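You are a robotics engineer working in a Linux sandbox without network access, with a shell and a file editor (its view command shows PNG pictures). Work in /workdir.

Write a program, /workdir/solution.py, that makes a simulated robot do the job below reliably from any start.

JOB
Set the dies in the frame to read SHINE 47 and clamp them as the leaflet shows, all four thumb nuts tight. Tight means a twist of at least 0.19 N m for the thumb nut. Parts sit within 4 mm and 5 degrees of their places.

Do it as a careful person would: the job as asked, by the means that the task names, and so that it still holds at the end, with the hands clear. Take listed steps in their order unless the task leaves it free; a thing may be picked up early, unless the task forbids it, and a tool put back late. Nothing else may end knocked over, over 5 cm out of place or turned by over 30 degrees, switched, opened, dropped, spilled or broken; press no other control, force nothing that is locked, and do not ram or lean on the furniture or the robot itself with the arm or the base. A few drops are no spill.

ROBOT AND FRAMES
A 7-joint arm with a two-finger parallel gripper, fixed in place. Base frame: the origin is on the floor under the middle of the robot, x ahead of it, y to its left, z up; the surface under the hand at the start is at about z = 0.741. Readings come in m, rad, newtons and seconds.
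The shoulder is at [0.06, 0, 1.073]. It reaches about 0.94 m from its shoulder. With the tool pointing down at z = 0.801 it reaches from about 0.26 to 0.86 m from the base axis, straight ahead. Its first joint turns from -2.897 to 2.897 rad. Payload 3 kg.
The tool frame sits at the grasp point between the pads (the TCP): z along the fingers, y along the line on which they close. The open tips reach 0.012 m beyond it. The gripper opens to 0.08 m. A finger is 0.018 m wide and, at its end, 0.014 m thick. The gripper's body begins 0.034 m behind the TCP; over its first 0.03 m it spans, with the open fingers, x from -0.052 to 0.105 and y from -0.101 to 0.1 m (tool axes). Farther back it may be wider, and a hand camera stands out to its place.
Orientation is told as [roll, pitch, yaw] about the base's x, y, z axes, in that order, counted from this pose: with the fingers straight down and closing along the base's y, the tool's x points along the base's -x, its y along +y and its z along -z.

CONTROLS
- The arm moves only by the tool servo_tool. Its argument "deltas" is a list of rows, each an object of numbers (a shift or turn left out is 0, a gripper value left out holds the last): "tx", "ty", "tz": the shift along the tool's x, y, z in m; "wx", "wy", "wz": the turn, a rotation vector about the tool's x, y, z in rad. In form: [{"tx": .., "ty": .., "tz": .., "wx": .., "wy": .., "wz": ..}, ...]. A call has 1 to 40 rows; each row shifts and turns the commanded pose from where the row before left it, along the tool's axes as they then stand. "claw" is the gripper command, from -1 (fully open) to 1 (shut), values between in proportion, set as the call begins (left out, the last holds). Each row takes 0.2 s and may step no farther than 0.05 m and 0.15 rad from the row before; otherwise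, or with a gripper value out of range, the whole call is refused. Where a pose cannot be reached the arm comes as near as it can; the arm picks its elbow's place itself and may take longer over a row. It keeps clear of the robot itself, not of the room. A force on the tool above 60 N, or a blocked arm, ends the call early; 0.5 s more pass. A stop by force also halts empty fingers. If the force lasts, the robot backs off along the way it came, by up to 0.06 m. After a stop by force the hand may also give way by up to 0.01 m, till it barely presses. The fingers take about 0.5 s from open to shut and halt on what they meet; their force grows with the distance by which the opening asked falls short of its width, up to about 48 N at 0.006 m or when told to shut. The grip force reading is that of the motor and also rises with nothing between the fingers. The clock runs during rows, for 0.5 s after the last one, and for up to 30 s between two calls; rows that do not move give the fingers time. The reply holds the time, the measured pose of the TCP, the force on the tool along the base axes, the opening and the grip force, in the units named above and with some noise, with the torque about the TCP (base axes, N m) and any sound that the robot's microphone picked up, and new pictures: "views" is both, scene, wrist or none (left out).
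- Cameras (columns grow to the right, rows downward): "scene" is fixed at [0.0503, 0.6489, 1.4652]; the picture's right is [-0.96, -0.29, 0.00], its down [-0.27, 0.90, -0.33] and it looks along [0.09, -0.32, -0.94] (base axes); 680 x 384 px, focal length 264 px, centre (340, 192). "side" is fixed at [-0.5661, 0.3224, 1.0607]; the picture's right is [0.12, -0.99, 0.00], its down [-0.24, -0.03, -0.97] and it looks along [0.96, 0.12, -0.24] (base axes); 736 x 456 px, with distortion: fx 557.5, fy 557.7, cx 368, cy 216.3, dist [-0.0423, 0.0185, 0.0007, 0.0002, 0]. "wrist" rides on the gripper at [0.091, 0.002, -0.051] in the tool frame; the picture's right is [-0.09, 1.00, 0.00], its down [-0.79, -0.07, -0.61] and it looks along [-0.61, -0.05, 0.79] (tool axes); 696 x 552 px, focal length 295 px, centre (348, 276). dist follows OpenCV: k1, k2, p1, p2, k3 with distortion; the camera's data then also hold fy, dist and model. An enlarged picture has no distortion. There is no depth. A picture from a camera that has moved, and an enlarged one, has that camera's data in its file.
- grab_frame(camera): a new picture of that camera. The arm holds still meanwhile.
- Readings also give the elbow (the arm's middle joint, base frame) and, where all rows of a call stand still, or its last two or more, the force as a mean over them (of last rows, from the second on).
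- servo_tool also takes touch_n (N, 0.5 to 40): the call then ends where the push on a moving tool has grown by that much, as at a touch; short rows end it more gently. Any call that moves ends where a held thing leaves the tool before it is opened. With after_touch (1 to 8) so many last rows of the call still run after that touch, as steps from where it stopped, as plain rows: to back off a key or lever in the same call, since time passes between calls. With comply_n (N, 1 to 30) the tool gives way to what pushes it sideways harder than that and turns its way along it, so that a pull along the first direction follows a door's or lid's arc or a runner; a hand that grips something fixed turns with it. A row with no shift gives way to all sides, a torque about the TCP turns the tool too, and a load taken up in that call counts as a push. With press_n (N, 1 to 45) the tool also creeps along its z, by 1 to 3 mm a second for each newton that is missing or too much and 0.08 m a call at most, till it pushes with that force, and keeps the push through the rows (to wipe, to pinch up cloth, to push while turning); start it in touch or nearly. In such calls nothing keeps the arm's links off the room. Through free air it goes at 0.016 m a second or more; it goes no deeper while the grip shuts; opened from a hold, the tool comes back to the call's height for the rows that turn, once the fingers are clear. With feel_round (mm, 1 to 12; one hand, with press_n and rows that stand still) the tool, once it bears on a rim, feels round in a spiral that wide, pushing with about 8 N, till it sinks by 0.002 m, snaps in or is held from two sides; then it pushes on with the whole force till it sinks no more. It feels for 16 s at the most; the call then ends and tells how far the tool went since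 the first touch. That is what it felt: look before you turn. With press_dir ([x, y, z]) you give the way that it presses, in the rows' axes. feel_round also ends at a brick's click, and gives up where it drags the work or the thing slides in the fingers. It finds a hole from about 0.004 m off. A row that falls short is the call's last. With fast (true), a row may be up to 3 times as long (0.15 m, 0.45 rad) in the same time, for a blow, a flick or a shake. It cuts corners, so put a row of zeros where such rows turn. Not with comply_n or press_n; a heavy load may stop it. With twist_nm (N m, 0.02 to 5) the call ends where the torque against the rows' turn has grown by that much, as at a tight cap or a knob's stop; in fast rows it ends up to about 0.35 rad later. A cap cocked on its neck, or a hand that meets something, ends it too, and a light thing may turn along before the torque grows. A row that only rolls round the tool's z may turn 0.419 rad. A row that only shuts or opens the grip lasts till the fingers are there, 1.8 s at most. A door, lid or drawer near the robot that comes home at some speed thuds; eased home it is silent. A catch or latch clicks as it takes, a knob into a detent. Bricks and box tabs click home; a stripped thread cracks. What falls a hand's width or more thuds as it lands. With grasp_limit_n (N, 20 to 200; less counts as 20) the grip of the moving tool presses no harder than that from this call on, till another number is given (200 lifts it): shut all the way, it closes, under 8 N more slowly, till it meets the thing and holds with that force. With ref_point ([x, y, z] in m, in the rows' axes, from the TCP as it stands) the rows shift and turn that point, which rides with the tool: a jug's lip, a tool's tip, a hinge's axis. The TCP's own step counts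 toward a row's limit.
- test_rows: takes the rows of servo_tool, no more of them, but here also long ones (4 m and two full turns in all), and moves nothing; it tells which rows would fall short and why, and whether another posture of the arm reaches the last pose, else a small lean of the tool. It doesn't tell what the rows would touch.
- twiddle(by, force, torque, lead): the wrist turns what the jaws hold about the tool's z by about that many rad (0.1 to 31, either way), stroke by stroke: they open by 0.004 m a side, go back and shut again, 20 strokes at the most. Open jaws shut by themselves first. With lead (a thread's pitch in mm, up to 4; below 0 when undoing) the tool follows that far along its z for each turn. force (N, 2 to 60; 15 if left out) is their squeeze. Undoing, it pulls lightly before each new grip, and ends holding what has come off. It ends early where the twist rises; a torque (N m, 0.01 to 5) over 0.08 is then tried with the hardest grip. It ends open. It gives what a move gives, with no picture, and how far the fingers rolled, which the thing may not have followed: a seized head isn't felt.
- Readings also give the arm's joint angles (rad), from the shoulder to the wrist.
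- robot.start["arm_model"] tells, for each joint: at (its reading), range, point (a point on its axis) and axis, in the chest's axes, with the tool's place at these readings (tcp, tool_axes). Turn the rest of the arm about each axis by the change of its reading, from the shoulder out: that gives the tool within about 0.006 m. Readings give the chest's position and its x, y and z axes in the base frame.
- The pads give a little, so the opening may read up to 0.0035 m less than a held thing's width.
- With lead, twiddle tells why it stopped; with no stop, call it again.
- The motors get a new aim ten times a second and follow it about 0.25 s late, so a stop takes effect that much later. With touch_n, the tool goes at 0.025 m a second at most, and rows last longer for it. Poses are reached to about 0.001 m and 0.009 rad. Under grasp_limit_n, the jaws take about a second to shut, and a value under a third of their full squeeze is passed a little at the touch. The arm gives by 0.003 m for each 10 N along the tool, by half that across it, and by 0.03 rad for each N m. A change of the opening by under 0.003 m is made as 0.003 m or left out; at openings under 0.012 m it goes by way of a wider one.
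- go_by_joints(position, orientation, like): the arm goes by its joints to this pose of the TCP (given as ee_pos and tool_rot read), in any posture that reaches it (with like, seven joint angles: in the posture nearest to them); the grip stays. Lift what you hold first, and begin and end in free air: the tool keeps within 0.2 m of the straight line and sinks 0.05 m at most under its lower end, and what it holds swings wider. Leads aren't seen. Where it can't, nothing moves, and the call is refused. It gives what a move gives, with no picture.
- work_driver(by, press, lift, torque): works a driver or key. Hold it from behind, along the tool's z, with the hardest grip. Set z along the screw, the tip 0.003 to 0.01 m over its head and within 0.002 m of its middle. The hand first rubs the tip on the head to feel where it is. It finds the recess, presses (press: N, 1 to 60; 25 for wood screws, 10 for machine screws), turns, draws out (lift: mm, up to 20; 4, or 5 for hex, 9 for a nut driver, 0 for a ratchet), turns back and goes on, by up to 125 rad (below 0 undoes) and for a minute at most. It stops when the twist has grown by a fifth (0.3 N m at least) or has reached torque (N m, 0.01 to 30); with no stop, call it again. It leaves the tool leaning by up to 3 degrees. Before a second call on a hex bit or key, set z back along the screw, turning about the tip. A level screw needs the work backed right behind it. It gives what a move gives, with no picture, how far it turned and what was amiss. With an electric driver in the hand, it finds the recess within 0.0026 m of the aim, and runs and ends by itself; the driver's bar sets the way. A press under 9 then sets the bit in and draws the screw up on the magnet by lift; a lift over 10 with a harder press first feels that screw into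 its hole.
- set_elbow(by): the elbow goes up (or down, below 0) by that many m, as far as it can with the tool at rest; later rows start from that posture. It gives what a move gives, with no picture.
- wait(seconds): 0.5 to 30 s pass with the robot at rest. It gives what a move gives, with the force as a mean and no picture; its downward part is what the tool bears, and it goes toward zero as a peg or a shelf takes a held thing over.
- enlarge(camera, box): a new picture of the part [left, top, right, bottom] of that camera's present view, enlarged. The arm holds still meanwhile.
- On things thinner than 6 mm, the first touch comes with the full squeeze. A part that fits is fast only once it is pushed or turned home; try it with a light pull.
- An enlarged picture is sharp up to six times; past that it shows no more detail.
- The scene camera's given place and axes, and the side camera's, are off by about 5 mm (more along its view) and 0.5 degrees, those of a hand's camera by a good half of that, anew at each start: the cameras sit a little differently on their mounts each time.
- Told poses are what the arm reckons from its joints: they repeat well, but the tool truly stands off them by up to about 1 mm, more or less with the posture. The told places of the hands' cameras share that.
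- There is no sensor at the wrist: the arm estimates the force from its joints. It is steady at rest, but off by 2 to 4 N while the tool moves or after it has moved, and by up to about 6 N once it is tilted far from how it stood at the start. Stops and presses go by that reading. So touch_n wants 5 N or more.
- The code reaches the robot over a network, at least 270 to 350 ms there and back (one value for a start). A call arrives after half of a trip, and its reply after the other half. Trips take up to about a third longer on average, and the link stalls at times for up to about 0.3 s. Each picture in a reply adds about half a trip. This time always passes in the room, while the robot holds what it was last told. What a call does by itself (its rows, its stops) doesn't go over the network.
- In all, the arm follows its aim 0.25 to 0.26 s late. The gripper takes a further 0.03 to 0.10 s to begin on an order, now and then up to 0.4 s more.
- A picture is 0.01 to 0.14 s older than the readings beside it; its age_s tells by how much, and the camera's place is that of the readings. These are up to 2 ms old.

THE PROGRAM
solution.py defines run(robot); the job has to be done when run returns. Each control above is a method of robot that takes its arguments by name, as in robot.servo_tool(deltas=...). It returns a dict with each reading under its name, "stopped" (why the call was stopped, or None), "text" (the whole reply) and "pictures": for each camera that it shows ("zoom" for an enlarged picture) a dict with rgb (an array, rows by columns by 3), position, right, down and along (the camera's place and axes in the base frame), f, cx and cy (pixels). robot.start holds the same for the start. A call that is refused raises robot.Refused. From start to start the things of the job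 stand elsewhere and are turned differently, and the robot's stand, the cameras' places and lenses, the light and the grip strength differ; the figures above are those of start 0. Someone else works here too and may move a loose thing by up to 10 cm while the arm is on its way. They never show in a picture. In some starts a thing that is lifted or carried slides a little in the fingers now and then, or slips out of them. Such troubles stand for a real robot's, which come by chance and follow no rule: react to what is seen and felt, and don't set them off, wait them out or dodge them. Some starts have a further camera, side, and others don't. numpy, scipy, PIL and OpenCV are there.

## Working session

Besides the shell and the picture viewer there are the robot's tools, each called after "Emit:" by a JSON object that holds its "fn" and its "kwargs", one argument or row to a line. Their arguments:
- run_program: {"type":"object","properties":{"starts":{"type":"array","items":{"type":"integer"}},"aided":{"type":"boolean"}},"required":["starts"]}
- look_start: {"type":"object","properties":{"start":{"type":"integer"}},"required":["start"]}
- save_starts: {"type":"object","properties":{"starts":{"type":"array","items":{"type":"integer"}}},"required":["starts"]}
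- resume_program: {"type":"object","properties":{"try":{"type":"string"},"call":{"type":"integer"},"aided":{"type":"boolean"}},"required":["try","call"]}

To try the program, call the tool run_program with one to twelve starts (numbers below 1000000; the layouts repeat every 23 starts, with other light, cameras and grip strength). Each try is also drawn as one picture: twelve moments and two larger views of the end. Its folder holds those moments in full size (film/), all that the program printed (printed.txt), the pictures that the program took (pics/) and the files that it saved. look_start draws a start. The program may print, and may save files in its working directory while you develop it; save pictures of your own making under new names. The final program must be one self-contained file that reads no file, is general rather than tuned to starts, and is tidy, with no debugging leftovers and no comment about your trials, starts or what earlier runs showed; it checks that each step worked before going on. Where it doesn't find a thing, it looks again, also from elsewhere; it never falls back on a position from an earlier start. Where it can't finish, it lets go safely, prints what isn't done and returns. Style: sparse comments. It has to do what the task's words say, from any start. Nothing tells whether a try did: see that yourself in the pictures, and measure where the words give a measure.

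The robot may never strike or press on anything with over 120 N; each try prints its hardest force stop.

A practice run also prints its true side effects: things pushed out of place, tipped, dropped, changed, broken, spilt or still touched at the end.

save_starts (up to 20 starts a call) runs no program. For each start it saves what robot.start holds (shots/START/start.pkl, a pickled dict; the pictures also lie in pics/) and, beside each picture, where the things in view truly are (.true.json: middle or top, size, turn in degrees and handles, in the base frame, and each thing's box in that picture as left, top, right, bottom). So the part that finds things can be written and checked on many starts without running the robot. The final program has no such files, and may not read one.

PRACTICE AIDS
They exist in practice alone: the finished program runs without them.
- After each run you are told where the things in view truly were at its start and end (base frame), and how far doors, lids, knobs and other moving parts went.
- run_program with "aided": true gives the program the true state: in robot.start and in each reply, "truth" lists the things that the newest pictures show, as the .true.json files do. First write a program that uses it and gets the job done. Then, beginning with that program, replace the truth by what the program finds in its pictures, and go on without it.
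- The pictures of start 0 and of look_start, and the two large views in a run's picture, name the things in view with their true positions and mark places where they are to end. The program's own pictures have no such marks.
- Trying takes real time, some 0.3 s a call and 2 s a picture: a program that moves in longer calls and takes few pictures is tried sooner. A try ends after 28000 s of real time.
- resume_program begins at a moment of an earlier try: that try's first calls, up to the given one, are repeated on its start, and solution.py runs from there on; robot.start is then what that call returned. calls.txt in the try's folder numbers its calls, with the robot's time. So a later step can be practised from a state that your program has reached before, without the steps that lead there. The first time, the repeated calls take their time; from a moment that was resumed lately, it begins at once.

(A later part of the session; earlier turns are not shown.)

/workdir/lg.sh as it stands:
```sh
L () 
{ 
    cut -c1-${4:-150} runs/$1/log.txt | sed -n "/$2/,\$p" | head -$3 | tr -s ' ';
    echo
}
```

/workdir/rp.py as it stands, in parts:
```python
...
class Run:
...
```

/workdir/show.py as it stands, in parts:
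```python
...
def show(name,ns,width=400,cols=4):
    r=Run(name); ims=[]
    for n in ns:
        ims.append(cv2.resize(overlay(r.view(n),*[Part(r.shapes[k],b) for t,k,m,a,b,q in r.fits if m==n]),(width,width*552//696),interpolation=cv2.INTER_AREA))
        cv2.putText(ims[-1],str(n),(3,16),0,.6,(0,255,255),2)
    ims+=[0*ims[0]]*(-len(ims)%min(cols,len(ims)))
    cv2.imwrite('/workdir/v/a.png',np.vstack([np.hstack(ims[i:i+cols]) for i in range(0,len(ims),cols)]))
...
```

Emit:
{"fn": "run_program", "kwargs": {
  "starts": [12,17,18,20],
  "aided": true
}}

```text
start 12: the program ran to its end; ended at 2139 s after 734 calls; force stops 0; side effects: none; picture: runs/030_start12/film.png
truly, at the start (base frame, m): letter s die middle [0.575, 0.414, 0.748], turned 8.0 degrees; letter h die middle [0.057, 0.485, 0.748], turned 98.0 degrees; letter i die middle [0.098, 0.355, 0.748], turned -70.0 degrees; letter n die middle [0.654, 0.415, 0.748], turned 100.0 degrees; letter e die middle [0.69, 0.576, 0.748], turned 67.0 degrees; die spacer middle [0.621, 0.34, 0.748], turned 86.0 degrees; figure four die middle [0.1, 0.635, 0.748], turned 62.0 degrees; figure seven die middle [-0.095, 0.63, 0.748], turned -26.0 degrees; clamp bar middle [0.393, 0.315, 0.742], turned 5.0 degrees; clamp bar middle [0.37, 0.397, 0.742], turned 14.0 degrees; thumb nut middle [0.208, 0.678, 0.746], turned 23.0 degrees; thumb nut middle [0.454, 0.637, 0.746], turned -7.0 degrees; thumb nut middle [0.131, 0.471, 0.746], turned 65.0 degrees; thumb nut middle [0.544, 0.633, 0.746], turned 170.0 degrees; figure one die middle [0.754, 0.482, 0.748], turned -7.0 degrees
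truly, at the end (base frame, m): letter s die middle [0.238, 0.5, 0.756], turned -176.0 degrees; letter h die middle [0.273, 0.503, 0.756], turned -176.0 degrees; letter i die middle [0.308, 0.505, 0.756], turned 4.0 degrees; letter n die middle [0.343, 0.507, 0.756], turned 4.0 degrees; letter e die middle [0.378, 0.51, 0.756], turned 4.0 degrees; die spacer middle [0.407, 0.512, 0.756], turned -176.0 degrees; figure four die middle [0.436, 0.513, 0.756], turned 4.0 degrees; figure seven die middle [0.471, 0.516, 0.756], turned 4.0 degrees; clamp bar middle [0.352, 0.553, 0.759], turned 4.0 degrees; clamp bar middle [0.359, 0.464, 0.759], turned 4.0 degrees; thumb nut middle [0.507, 0.474, 0.773], turned 77.0 degrees; thumb nut middle [0.203, 0.543, 0.773], turned -1.0 degrees; thumb nut middle [0.209, 0.454, 0.773], turned 8.0 degrees; thumb nut middle [0.501, 0.563, 0.773], turned 175.0 degrees; leaflet middle [0.364, 0.838, 0.875], turned 2.0 degrees; figure one die middle [0.754, 0.482, 0.748], turned -7.0 degrees
[94] I: injected slip; trying again
[126] N: injected slip; trying again
[201] 4: injected slip; trying again
[234] 7: injected slip; trying again
[279] spacer: injected slip; trying again
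[362] nut: injected slip; trying again
[374] nut: the nut has slid too far in the fingers; trying again
[417] nut: injected slip; trying again
[486] nut: injected slip; trying again
[532] nut: injected slip; trying again

start 17: the program ran to its end; ended at 1174 s after 684 calls; force stops 0; side effects: none; picture: runs/030_start17/film.png
truly, at the start (base frame, m): letter s die middle [0.816, 0.154, 0.746], turned 135.0 degrees; letter h die middle [0.168, 0.421, 0.746], turned 135.0 degrees; letter i die middle [0.515, 0.545, 0.746], turned -162.0 degrees; letter n die middle [0.22, 0.619, 0.746], turned 35.0 degrees; letter e die middle [0.236, 0.367, 0.746], turned -11.0 degrees; die spacer middle [0.792, 0.274, 0.746], turned 178.0 degrees; figure four die middle [0.679, 0.118, 0.746], turned 130.0 degrees; figure seven die middle [0.63, 0.049, 0.746], turned 65.0 degrees; clamp bar middle [0.437, 0.222, 0.741], turned -47.0 degrees; clamp bar middle [0.511, 0.259, 0.741], turned -37.0 degrees; thumb nut middle [0.373, 0.671, 0.744], turned -71.0 degrees; thumb nut middle [0.306, 0.601, 0.744], turned -121.0 degrees; thumb nut middle [0.503, 0.451, 0.744], turned 123.0 degrees; thumb nut middle [0.711, 0.285, 0.744], turned -74.0 degrees; figure one die middle [0.767, 0.026, 0.746], turned 10.0 degrees
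truly, at the end (base frame, m): letter s die middle [0.405, 0.435, 0.754], turned 141.0 degrees; letter h die middle [0.431, 0.414, 0.754], turned 141.0 degrees; letter i die middle [0.458, 0.393, 0.754], turned -39.0 degrees; letter n die middle [0.485, 0.372, 0.754], turned 141.0 degrees; letter e die middle [0.511, 0.35, 0.754], turned -39.0 degrees; die spacer middle [0.534, 0.332, 0.754], turned -39.0 degrees; figure four die middle [0.556, 0.315, 0.754], turned -39.0 degrees; figure seven die middle [0.582, 0.294, 0.754], turned -39.0 degrees; clamp bar middle [0.514, 0.386, 0.77], turned -39.0 degrees; clamp bar middle [0.4, 0.309, 0.741], turned -38.0 degrees; thumb nut middle [0.373, 0.671, 0.744], turned -71.0 degrees; thumb nut middle [0.306, 0.601, 0.744], turned -121.0 degrees; thumb nut middle [0.503, 0.45, 0.744], turned 124.0 degrees; thumb nut middle [0.711, 0.285, 0.744], turned -74.0 degrees; leaflet middle [0.763, 0.537, 0.868], turned -38.0 degrees
[60] S: injected slip; trying again
[122] I: injected slip; trying again
[171] E: injected slip; trying again
[274] bar: injected slip; trying again
[328] bar: the bar caught on its way down; trying again
[367] bar: the bar caught on its way down; trying again
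[406] bar: the bar caught on its way down; trying again
[443] bar: the bar caught on its way down; trying again
[482] bar: the bar caught on its way down; trying again
[522] bar: the bar caught on its way down; trying again
[560] bar: the bar caught on its way down; trying again
[598] bar: the bar caught on its way down; trying again
[638] bar: the bar caught on its way down; trying again
[677] bar: the bar caught on its way down; trying again
[677] Stopped: no success with the bar. Not done: laying the back bar, laying the front bar, fitting the back left nut, fitting the back right nut, fitting the front right nut, fitting the front left nut, tightening the nuts

start 18: the program ran to its end; ended at 1846 s after 770 calls; force stops 0; side effects: none; picture: runs/030_start18/film.png
truly, at the start (base frame, m): letter s die middle [0.378, 0.717, 0.748], turned -125.0 degrees; letter h die middle [-0.055, 0.741, 0.748], turned -5.0 degrees; letter i die middle [0.36, 0.468, 0.748], turned 65.0 degrees; letter n die middle [0.566, 0.501, 0.748], turned -16.0 degrees; letter e die middle [0.101, 0.71, 0.748], turned -69.0 degrees; die spacer middle [0.037, 0.52, 0.748], turned 2.0 degrees; figure four die middle [0.534, 0.663, 0.748], turned 176.0 degrees; figure seven die middle [0.615, 0.604, 0.748], turned -63.0 degrees; clamp bar middle [0.053, 0.404, 0.743], turned -5.0 degrees; clamp bar middle [0.497, 0.394, 0.743], turned -7.0 degrees; thumb nut middle [0.226, 0.489, 0.746], turned -107.0 degrees; thumb nut middle [0.242, 0.438, 0.746], turned 153.0 degrees; thumb nut middle [0.074, 0.624, 0.746], turned -125.0 degrees; thumb nut middle [0.231, 0.669, 0.746], turned 101.0 degrees; letter f die middle [-0.036, 0.536, 0.748], turned 26.0 degrees
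truly, at the end (base frame, m): letter s die middle [0.199, 0.596, 0.757], turned -4.0 degrees; letter h die middle [0.234, 0.594, 0.757], turned -4.0 degrees; letter i die middle [0.269, 0.591, 0.757], turned 176.0 degrees; letter n die middle [0.304, 0.589, 0.757], turned -4.0 degrees; letter e die middle [0.339, 0.587, 0.757], turned -4.0 degrees; die spacer middle [0.369, 0.585, 0.757], turned -4.0 degrees; figure four die middle [0.398, 0.583, 0.757], turned -4.0 degrees; figure seven die middle [0.433, 0.581, 0.757], turned -4.0 degrees; clamp bar middle [0.32, 0.633, 0.759], turned -4.0 degrees; clamp bar middle [0.363, 0.573, 0.773], turned -4.0 degrees; thumb nut middle [0.226, 0.489, 0.746], turned -107.0 degrees; thumb nut middle [0.242, 0.438, 0.746], turned 153.0 degrees; thumb nut middle [0.074, 0.624, 0.746], turned -125.0 degrees; thumb nut middle [0.231, 0.669, 0.746], turned 101.0 degrees; leaflet middle [0.279, 0.923, 0.871], turned -9.0 degrees; figure one die middle [0.699, 0.512, 0.748], turned 51.0 degrees
[51] S: the S is not where it was expected; trying again
[84] H: the H slipped out; trying again
[85] H: the H slipped out; trying again
[222] spacer: injected slip; trying again
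[257] bar: injected slip; trying again
[315] bar: the bar is not to be found; trying again
[359] bar: the bar is not to be found; trying again
[399] bar: the bar is not to be found; trying again
[439] bar: the bar is not to be found; trying again
[479] bar: the bar is not to be found; trying again
[521] bar: the bar is not to be found; trying again
[561] bar: the bar is not to be found; trying again
[603] bar: the bar is not to be found; trying again
[643] bar: the bar is not to be found; trying again
[685] bar: the bar is not to be found; trying again
[725] bar: the bar is not to be found; trying again
[767] bar: the bar is not to be found; trying again
[767] Stopped: no success with the bar. Not done: laying the front bar, fitting the back left nut, fitting the back right nut, fitting the front right nut, fitting the front left nut, tightening the nuts

start 20: the program ran to its end; ended at 2052 s after 889 calls; force stops 0; side effects: none; picture: runs/030_start20/film.png
truly, at the start (base frame, m): letter s die middle [0.642, 0.006, 0.743], turned 126.0 degrees; letter h die middle [0.635, 0.279, 0.743], turned 19.0 degrees; letter i die middle [0.237, 0.399, 0.743], turned -49.0 degrees; letter n die middle [0.416, 0.594, 0.743], turned -66.0 degrees; letter e die middle [0.855, 0.149, 0.743], turned 111.0 degrees; die spacer middle [0.742, 0.126, 0.743], turned 127.0 degrees; figure four die middle [0.331, 0.26, 0.743], turned -41.0 degrees; figure seven die middle [0.357, 0.65, 0.743], turned 110.0 degrees; clamp bar middle [0.48, 0.048, 0.738], turned 122.0 degrees; clamp bar middle [0.434, 0.256, 0.738], turned -45.0 degrees; thumb nut middle [0.461, 0.534, 0.741], turned 28.0 degrees; thumb nut middle [0.355, 0.464, 0.741], turned -76.0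 degrees; thumb nut middle [0.653, 0.391, 0.741], turned -22.0 degrees; thumb nut middle [0.537, 0.369, 0.741], turned 162.0 degrees; figure one die middle [0.739, -0.02, 0.743], turned -17.0 degrees
truly, at the end (base frame, m): letter s die middle [0.439, 0.377, 0.752], turned 130.0 degrees; letter h die middle [0.461, 0.35, 0.752], turned 130.0 degrees; letter i die middle [0.484, 0.324, 0.752], turned -50.0 degrees; letter n die middle [0.506, 0.297, 0.752], turned -50.0 degrees; letter e die middle [0.528, 0.27, 0.752], turned -50.0 degrees; die spacer middle [0.547, 0.248, 0.752], turned 129.0 degrees; figure four die middle [0.565, 0.225, 0.752], turned -50.0 degrees; figure seven die middle [0.587, 0.198, 0.752], turned -50.0 degrees; clamp bar middle [0.53, 0.265, 0.767], turned 131.0 degrees; clamp bar middle [0.548, 0.316, 0.754], turned -51.0 degrees; thumb nut middle [0.462, 0.534, 0.741], turned 28.0 degrees; thumb nut middle [0.357, 0.463, 0.741], turned -76.0 degrees; thumb nut middle [0.653, 0.391, 0.741], turned -22.0 degrees; thumb nut middle [0.537, 0.369, 0.741], turned 162.0 degrees; leaflet middle [0.803, 0.463, 0.872], turned -47.0 degrees
[58] S: the S has slid too far in the fingers; trying again
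[72] S: the S has slid too far in the fingers; trying again
[86] S: the S has slid too far in the fingers; trying again
[99] S: the S slipped out; trying again
[113] S: the grip missed the S; trying again
[161] I: injected slip; trying again
[245] 7: injected slip; trying again
[288] spacer: the spacer slipped out; trying again
[323] bar: injected slip; trying again
[400] bar: the bar is not to be found; trying again
[444] bar: the bar is not to be found; trying again
[488] bar: the bar is not to be found; trying again
[532] bar: the bar is not to be found; trying again
[576] bar: the bar is not to be found; trying again
[620] bar: the bar is not to be found; trying again
[664] bar: the bar is not to be found; trying again
[708] bar: the bar is not to be found; trying again
[752] bar: the bar is not to be found; trying again
[798] bar: the bar is not to be found; trying again
[842] bar: the bar is not to be found; trying again
[886] bar: the bar is not to be found; trying again
[886] Stopped: no success with the bar. Not done: laying the front bar, fitting the back left nut, fitting the back right nut, fitting the front right nut, fitting the front left nut, tightening the nuts
```

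```bash
cd /workdir && . ./lg.sh; L 030_start17 'Done: checking' 62 150; cat show.py
```

```text
[260 482s] >> Done: checking the row
[263 486s] measure bar [ 44.5 -147.1 0.3] yaw 171.7 tilt 0.0 d [0.4 0.2 0.2] q 1.00
[263 486s] grasp bar cost 0.2 final True r 0.437 [ 0. 0. 15.5] yaw -0.0 tilt 0.0
[265 493s] measure bar [ 45.2 -147.1 0.9] yaw 171.7 tilt 0.0 d [-0.7 -0.1 0.6] q 0.98
[270 502s] seized bar w 19.3/20.0
[271 505s] INJECT drop bar [ 5.6 19.6 52. ] yaw 179.0 tilt 0.2
[274 510s] >> bar: injected slip; trying again
[278 518s] scan + bar[-6.3 19.1 26.7]t0q0.90 - bar[ 6.1 19.3 71.8]t0q1.00
[280 522s] scan + - bar[-6.3 19.1 26.7]t0q0.90
[283 527s] measure bar [ 79.5 -72. 0.2] yaw -178.1 tilt 0.0 d [ 0. -0.1 0.8] q 1.00 | 1.00>1.00 [-0. 0. 0.][ 0.2 -0. -0. ]
[283 527s] grasp bar cost 13.3 final False r 0.520 [-149.9 0. 15.5] yaw -0.0 tilt 0.0
[285 535s] measure bar [ 79.5 -72.1 0. ] yaw -178.1 tilt 0.0 d [-0. 0.1 -0.2] q 0.92 | 0.92>0.97 [ 0.9 -0.1 1.3][ 0. -0.9 -0.1]
[288 541s] seized bar w 19.8/20.0
[291 548s] set down [ 84.9 -93.7 -0. ] yaw -178.2 tilt 0.3
[294 553s] measure bar [ 84.4 -93.3 0.3] yaw -178.3 tilt 0.0 d [ 0.5 -0.4 0.3] q 1.00
[294 553s] grasp bar cost 0.3 final True r 0.502 [ 0. 0. 15.5] yaw -0.0 tilt 0.0
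[296 560s] measure bar [ 85. -93.3 0.9] yaw -178.3 tilt 0.0 d [-0.6 -0. 0.6] q 0.99
[300 568s] seized bar w 19.1/20.0
[302 571s] hold bar moved 0.0 | 0.95>0.93 [ 0. 0. -0.][-0. -0.1 -0. ]
[305 575s] servo_tool {'touch_n': 8} -> stopped in row 5: the force on the tool changed by as much a [0.521, 0.3984, 0.7868] [1.1, 0.1, 1.7] w 0.0191 
[305 575s] ease False [-0.1 -0.7 -7.5] [1.1, 0.1, 1.7]
[307 577s] hold bar moved 0.0 | 0.98>0.98 [-0. 0. -0.1][ 0. 0. -0.]
[309 581s] servo_tool {'touch_n': 8} -> stopped in row 6: the force on the tool changed by as much a [0.5204, 0.3977, 0.7868] [2.3, -0.7, 1.3] w 0.019
[309 581s] ease False [-0.1 0.2 -7.5] [2.3, -0.7, 1.3]
[311 582s] hold bar moved 0.0 | 0.96>0.96 [ 0. -0. 0.][-0. -0. 0.]
[313 586s] servo_tool {'touch_n': 8} -> stopped in row 6: the force on the tool changed by as much a [0.5205, 0.3988, 0.7867] [2.7, -0.9, 1.2] w 0.019
[313 586s] ease False [ 0.6 -0.7 -7.4] [2.7, -0.9, 1.2]
[315 588s] hold bar moved 0.0 | 0.98>0.98 [-0. -0. -0.][ 0. 0. -0.]
[318 592s] servo_tool {'touch_n': 8} -> stopped in row 4: the force on the tool changed by as much a [0.5206, 0.3965, 0.7912] [2.5, -0.7, 0.5] w 0.019
[318 592s] ease False [ 0.8 -0.3 -11.9] [2.5, -0.7, 0.5]
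[320 594s] hold bar moved 0.2 | 0.98>0.96 [ 0. -0. 0.1][ 0. -0.1 0. ]
[323 598s] servo_tool {'touch_n': 8} -> stopped in row 4: the force on the tool changed by as much a [0.5213, 0.3978, 0.7908] [2.1, 0.1, 1.5] w 0.0191
[323 598s] ease False [ -0.8 -0.4 -11.4] [2.1, 0.1, 1.5]
[325 600s] hold bar moved 0.0 | 0.96>0.94 [-0. -0. 0.1][ 0. -0.1 -0. ]
[328 604s] servo_tool {'touch_n': 8} -> stopped in row 4: the force on the tool changed by as much a [0.5214, 0.3987, 0.7903] [3.0, -0.7, 1.6] w 0.019
[328 604s] ease False [ 0. 0.1 -10.9] [3.0, -0.7, 1.6]
[328 604s] >> bar: the bar caught on its way down; trying again
[330 610s] ease True [ 0.6 -0.1 -1.1] [1.7, -0.9, 4.4]
[332 613s] set down [ -36.7 -101. 1.1] yaw 179.9 tilt 0.3
[335 618s] measure bar [ -37. -101.2 0.1] yaw 180.0 tilt 0.0 d [ 0.3 0.2 -1. ] q 1.00
[335 618s] grasp bar cost 0.1 final True r 0.460 [ 0. 0. 15.5] yaw -0.0 tilt 0.0
[337 624s] measure bar [ -36.9 -101.5 0.9] yaw -180.0 tilt 0.0 d [-0.1 0.3 0.8] q 0.99
[341 632s] seized bar w 19.3/20.0
[343 635s] hold bar moved 0.0 | 0.94>0.98 [ 0. 0. -0.1][0. 0.1 0. ]
[345 638s] servo_tool {'touch_n': 8} -> stopped in row 5: the force on the tool changed by as much a [0.5202, 0.3992, 0.7901] [0.5, 0.0, 0.4] w 0.0193
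[345 638s] ease False [ -0.8 -0.8 -11.4] [0.5, 0.0, 0.4]
[347 640s] hold bar moved 0.0 | 0.96>1.00 [-0. 0. -0.5][-0. 0.4 0. ]
[350 645s] servo_tool {'touch_n': 8} -> stopped in row 5: the force on the tool changed by as much a [0.5211, 0.3988, 0.7895] [1.9, 0.0, 2.0] w 0.0193
[350 645s] ease False [ 0.2 -1.1 -10.8] [1.9, 0.0, 2.0]
[352 646s] hold bar moved 0.0 | 1.00>1.00 [ 0. 0.1 -0.6][ 0. 0.4 -0. ]
[354 650s] servo_tool {'touch_n': 8} -> stopped in row 4: the force on the tool changed by as much a [0.5197, 0.3989, 0.7899] [0.6, -0.8, 2.1] w 0.019
[354 650s] ease False [ 0.3 -0.3 -11.2] [0.6, -0.8, 2.1]
[356 651s] hold bar moved 0.0 | 0.90>1.00 [-0. 0.1 -0.5][ 0. 0.7 -0. ]
[358 655s] servo_tool {'touch_n': 8} -> stopped in row 4: the force on the tool changed by as much a [0.5203, 0.397, 0.7902] [2.2, -2.6, 0.2] w 0.0193
[358 655s] ease False [ 0.7 -0.5 -11.5] [2.2, -2.6, 0.2]
[360 656s] hold bar moved 0.0 | 1.00>1.00 [-0. -0. -0.1][0. 0.2 0. ]
[363 661s] servo_tool {'touch_n': 8} -> stopped in row 4: the force on the tool changed by as much a [0.5213, 0.3973, 0.7898] [2.9, -0.1, 2.1] w 0.019
[363 661s] ease False [ -0. -0. -11.1] [2.9, -0.1, 2.1]
[365 663s] hold bar moved 0.0 | 0.90>1.00 [ 0. 0.1 -0.7][0. 0.6 0. ]
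[367 666s] servo_tool {'touch_n': 8} -> stopped in row 4: the force on the tool changed by as much a [0.5207, 0.3986, 0.7904] [0.9, -0.5, 0.4] w 0.019
[367 666s] ease False [ -0. 0.6 -11.7] [0.9, -0.5, 0.4]
[367 666s] >> bar: the bar caught on its way down; trying again

from rp import *
import sys
def show(name,ns,width=400,cols=4):
    r=Run(name); ims=[]
    for n in ns:
        ims.append(cv2.resize(overlay(r.view(n),*[Part(r.shapes[k],b) for t,k,m,a,b,q in r.fits if m==n]),(width,width*552//696),interpolation=cv2.INTER_AREA))
        cv2.putText(ims[-1],str(n),(3,16),0,.6,(0,255,255),2)
    ims+=[0*ims[0]]*(-len(ims)%min(cols,len(ims)))
    cv2.imwrite('/workdir/v/a.png',np.vstack([np.hstack(ims[i:i+cols]) for i in range(0,len(ims),cols)]))
if __name__=='__main__': show(sys.argv[1],[int(x) for x in sys.argv[2].split(',')],*map(int,sys.argv[3:]))
```

```bash
cd /workdir && . ./lg.sh; L 030_start18 'INJECT drop bar' 16 150; L 030_start20 'INJECT drop bar' 10 150; python3 - <<'EOF'
from show import *
ims=[]
for name,ns in (('030_start17',[278,280]),('030_start18',[261,263]),('030_start20',[327,329])):
    r=Run(name); ks=[k for k in sorted(r.files) if k>=ns[0]][:2]; show(name,ks,520,1); ims.append(cv2.imread('v/a.png'))
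cv2.imwrite('v/a.png',np.hstack(ims))
EOF
```

```text
[254 486s] INJECT drop bar [ 47.7 -11.4 51.5] yaw 179.4 tilt 0.3
[257 491s] >> bar: injected slip; trying again
[260 500s] joints servo_tool [ 0.8 0.7 0.5 1.1 -0.3 1.8 0.1] [0.3824, 0.567, 1.0659]
[261 500s] scan + - bar[ 47.9 -11.8 71.4]t0q1.00
[262 505s] joints servo_tool [ 0.7 -0.1 0.8 2.3 0.1 1.3 -0.1] [0.0735, 0.4065, 0.9959]
[264 505s] measure bar [-250.1 -201.8 0.3] yaw 179.3 tilt 0.0 d [-0.3 0.1 -0.1] q 0.99
[264 505s] grasp bar cost 0.1 final True r 0.404 [ 0. 0. 15.6] yaw -0.0 tilt 0.0
[265 510s] joints servo_tool [ 0.7 0.3 0.5 2.7 -0.6 0.3 -1.3] [0.1375, 0.3972, 0.793]
[266 510s] measure bar [-250.3 -201.6 0.2] yaw 179.3 tilt 0.0 d [ 0.3 -0.2 -0.1] q 0.98
[270 518s] seized bar w 20.2/20.7
[272 523s] hold bar moved 0.6 | 0.57>0.64 [-0. -0.1 0.5][ 0. 1.7 -0. ]
[276 528s] hold bar moved 0.0 | 0.98>0.98 [-0. -0. -0.4][-0. 0.3 0. ]
[279 533s] measure bar [ 0.6 45. 17. ] yaw -180.0 tilt 0.0 d [-0.3 -0. -0.1] q 0.98 | 0.98>0.98 [-1.3 0. 0.9][0.2 0. 0. ]
[279 533s] >> Done: laying the back bar
[309 620s] scan + - 1[-613.7 111.4 0.2]t0q0.72
[314 642s] joints servo_tool [ 0.7 0.4 1.5 2.2 -0.6 1.1 -0.2] [-0.2218, 0.4211, 0.9791]

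[320 614s] INJECT drop bar [27.6 7.5 51.4] yaw 178.7 tilt 0.3
[323 619s] >> bar: injected slip; trying again
[327 627s] scan + bar[14.7 6.8 27.1]t0q0.86 - bar[27.8 7.5 71.2]t0q1.00
[329 632s] scan + - bar[14.7 6.8 27.1]t0q0.86
[332 636s] measure bar [-26.3 -81.3 0.4] yaw -174.7 tilt 0.0 d [-0.4 -0.9 0.6] q 1.00 | 1.00>1.00 [ 0.7 -0. -0.3][-1.1 0.6 -0. ]
[332 636s] grasp bar cost 13.1 final False r 0.454 [153.4 0. 15.6] yaw -0.0 tilt 0.0
[334 644s] measure bar [-26.3 -81.8 -0.1] yaw -174.8 tilt 0.0 d [ 0. 0.5 -0.4] q 1.00 | 1.00>1.00 [-0.5 0. 0.3][ 0. -0.1 -0. ]
[337 650s] seized bar w 20.2/20.5
[340 658s] set down [-24.9 -94.9 -0.2] yaw 179.8 tilt 0.6
[343 663s] measure bar [-25.2 -94.7 0.1] yaw 179.7 tilt 0.0 d [ 0.3 -0.2 0.3] q 1.00
```

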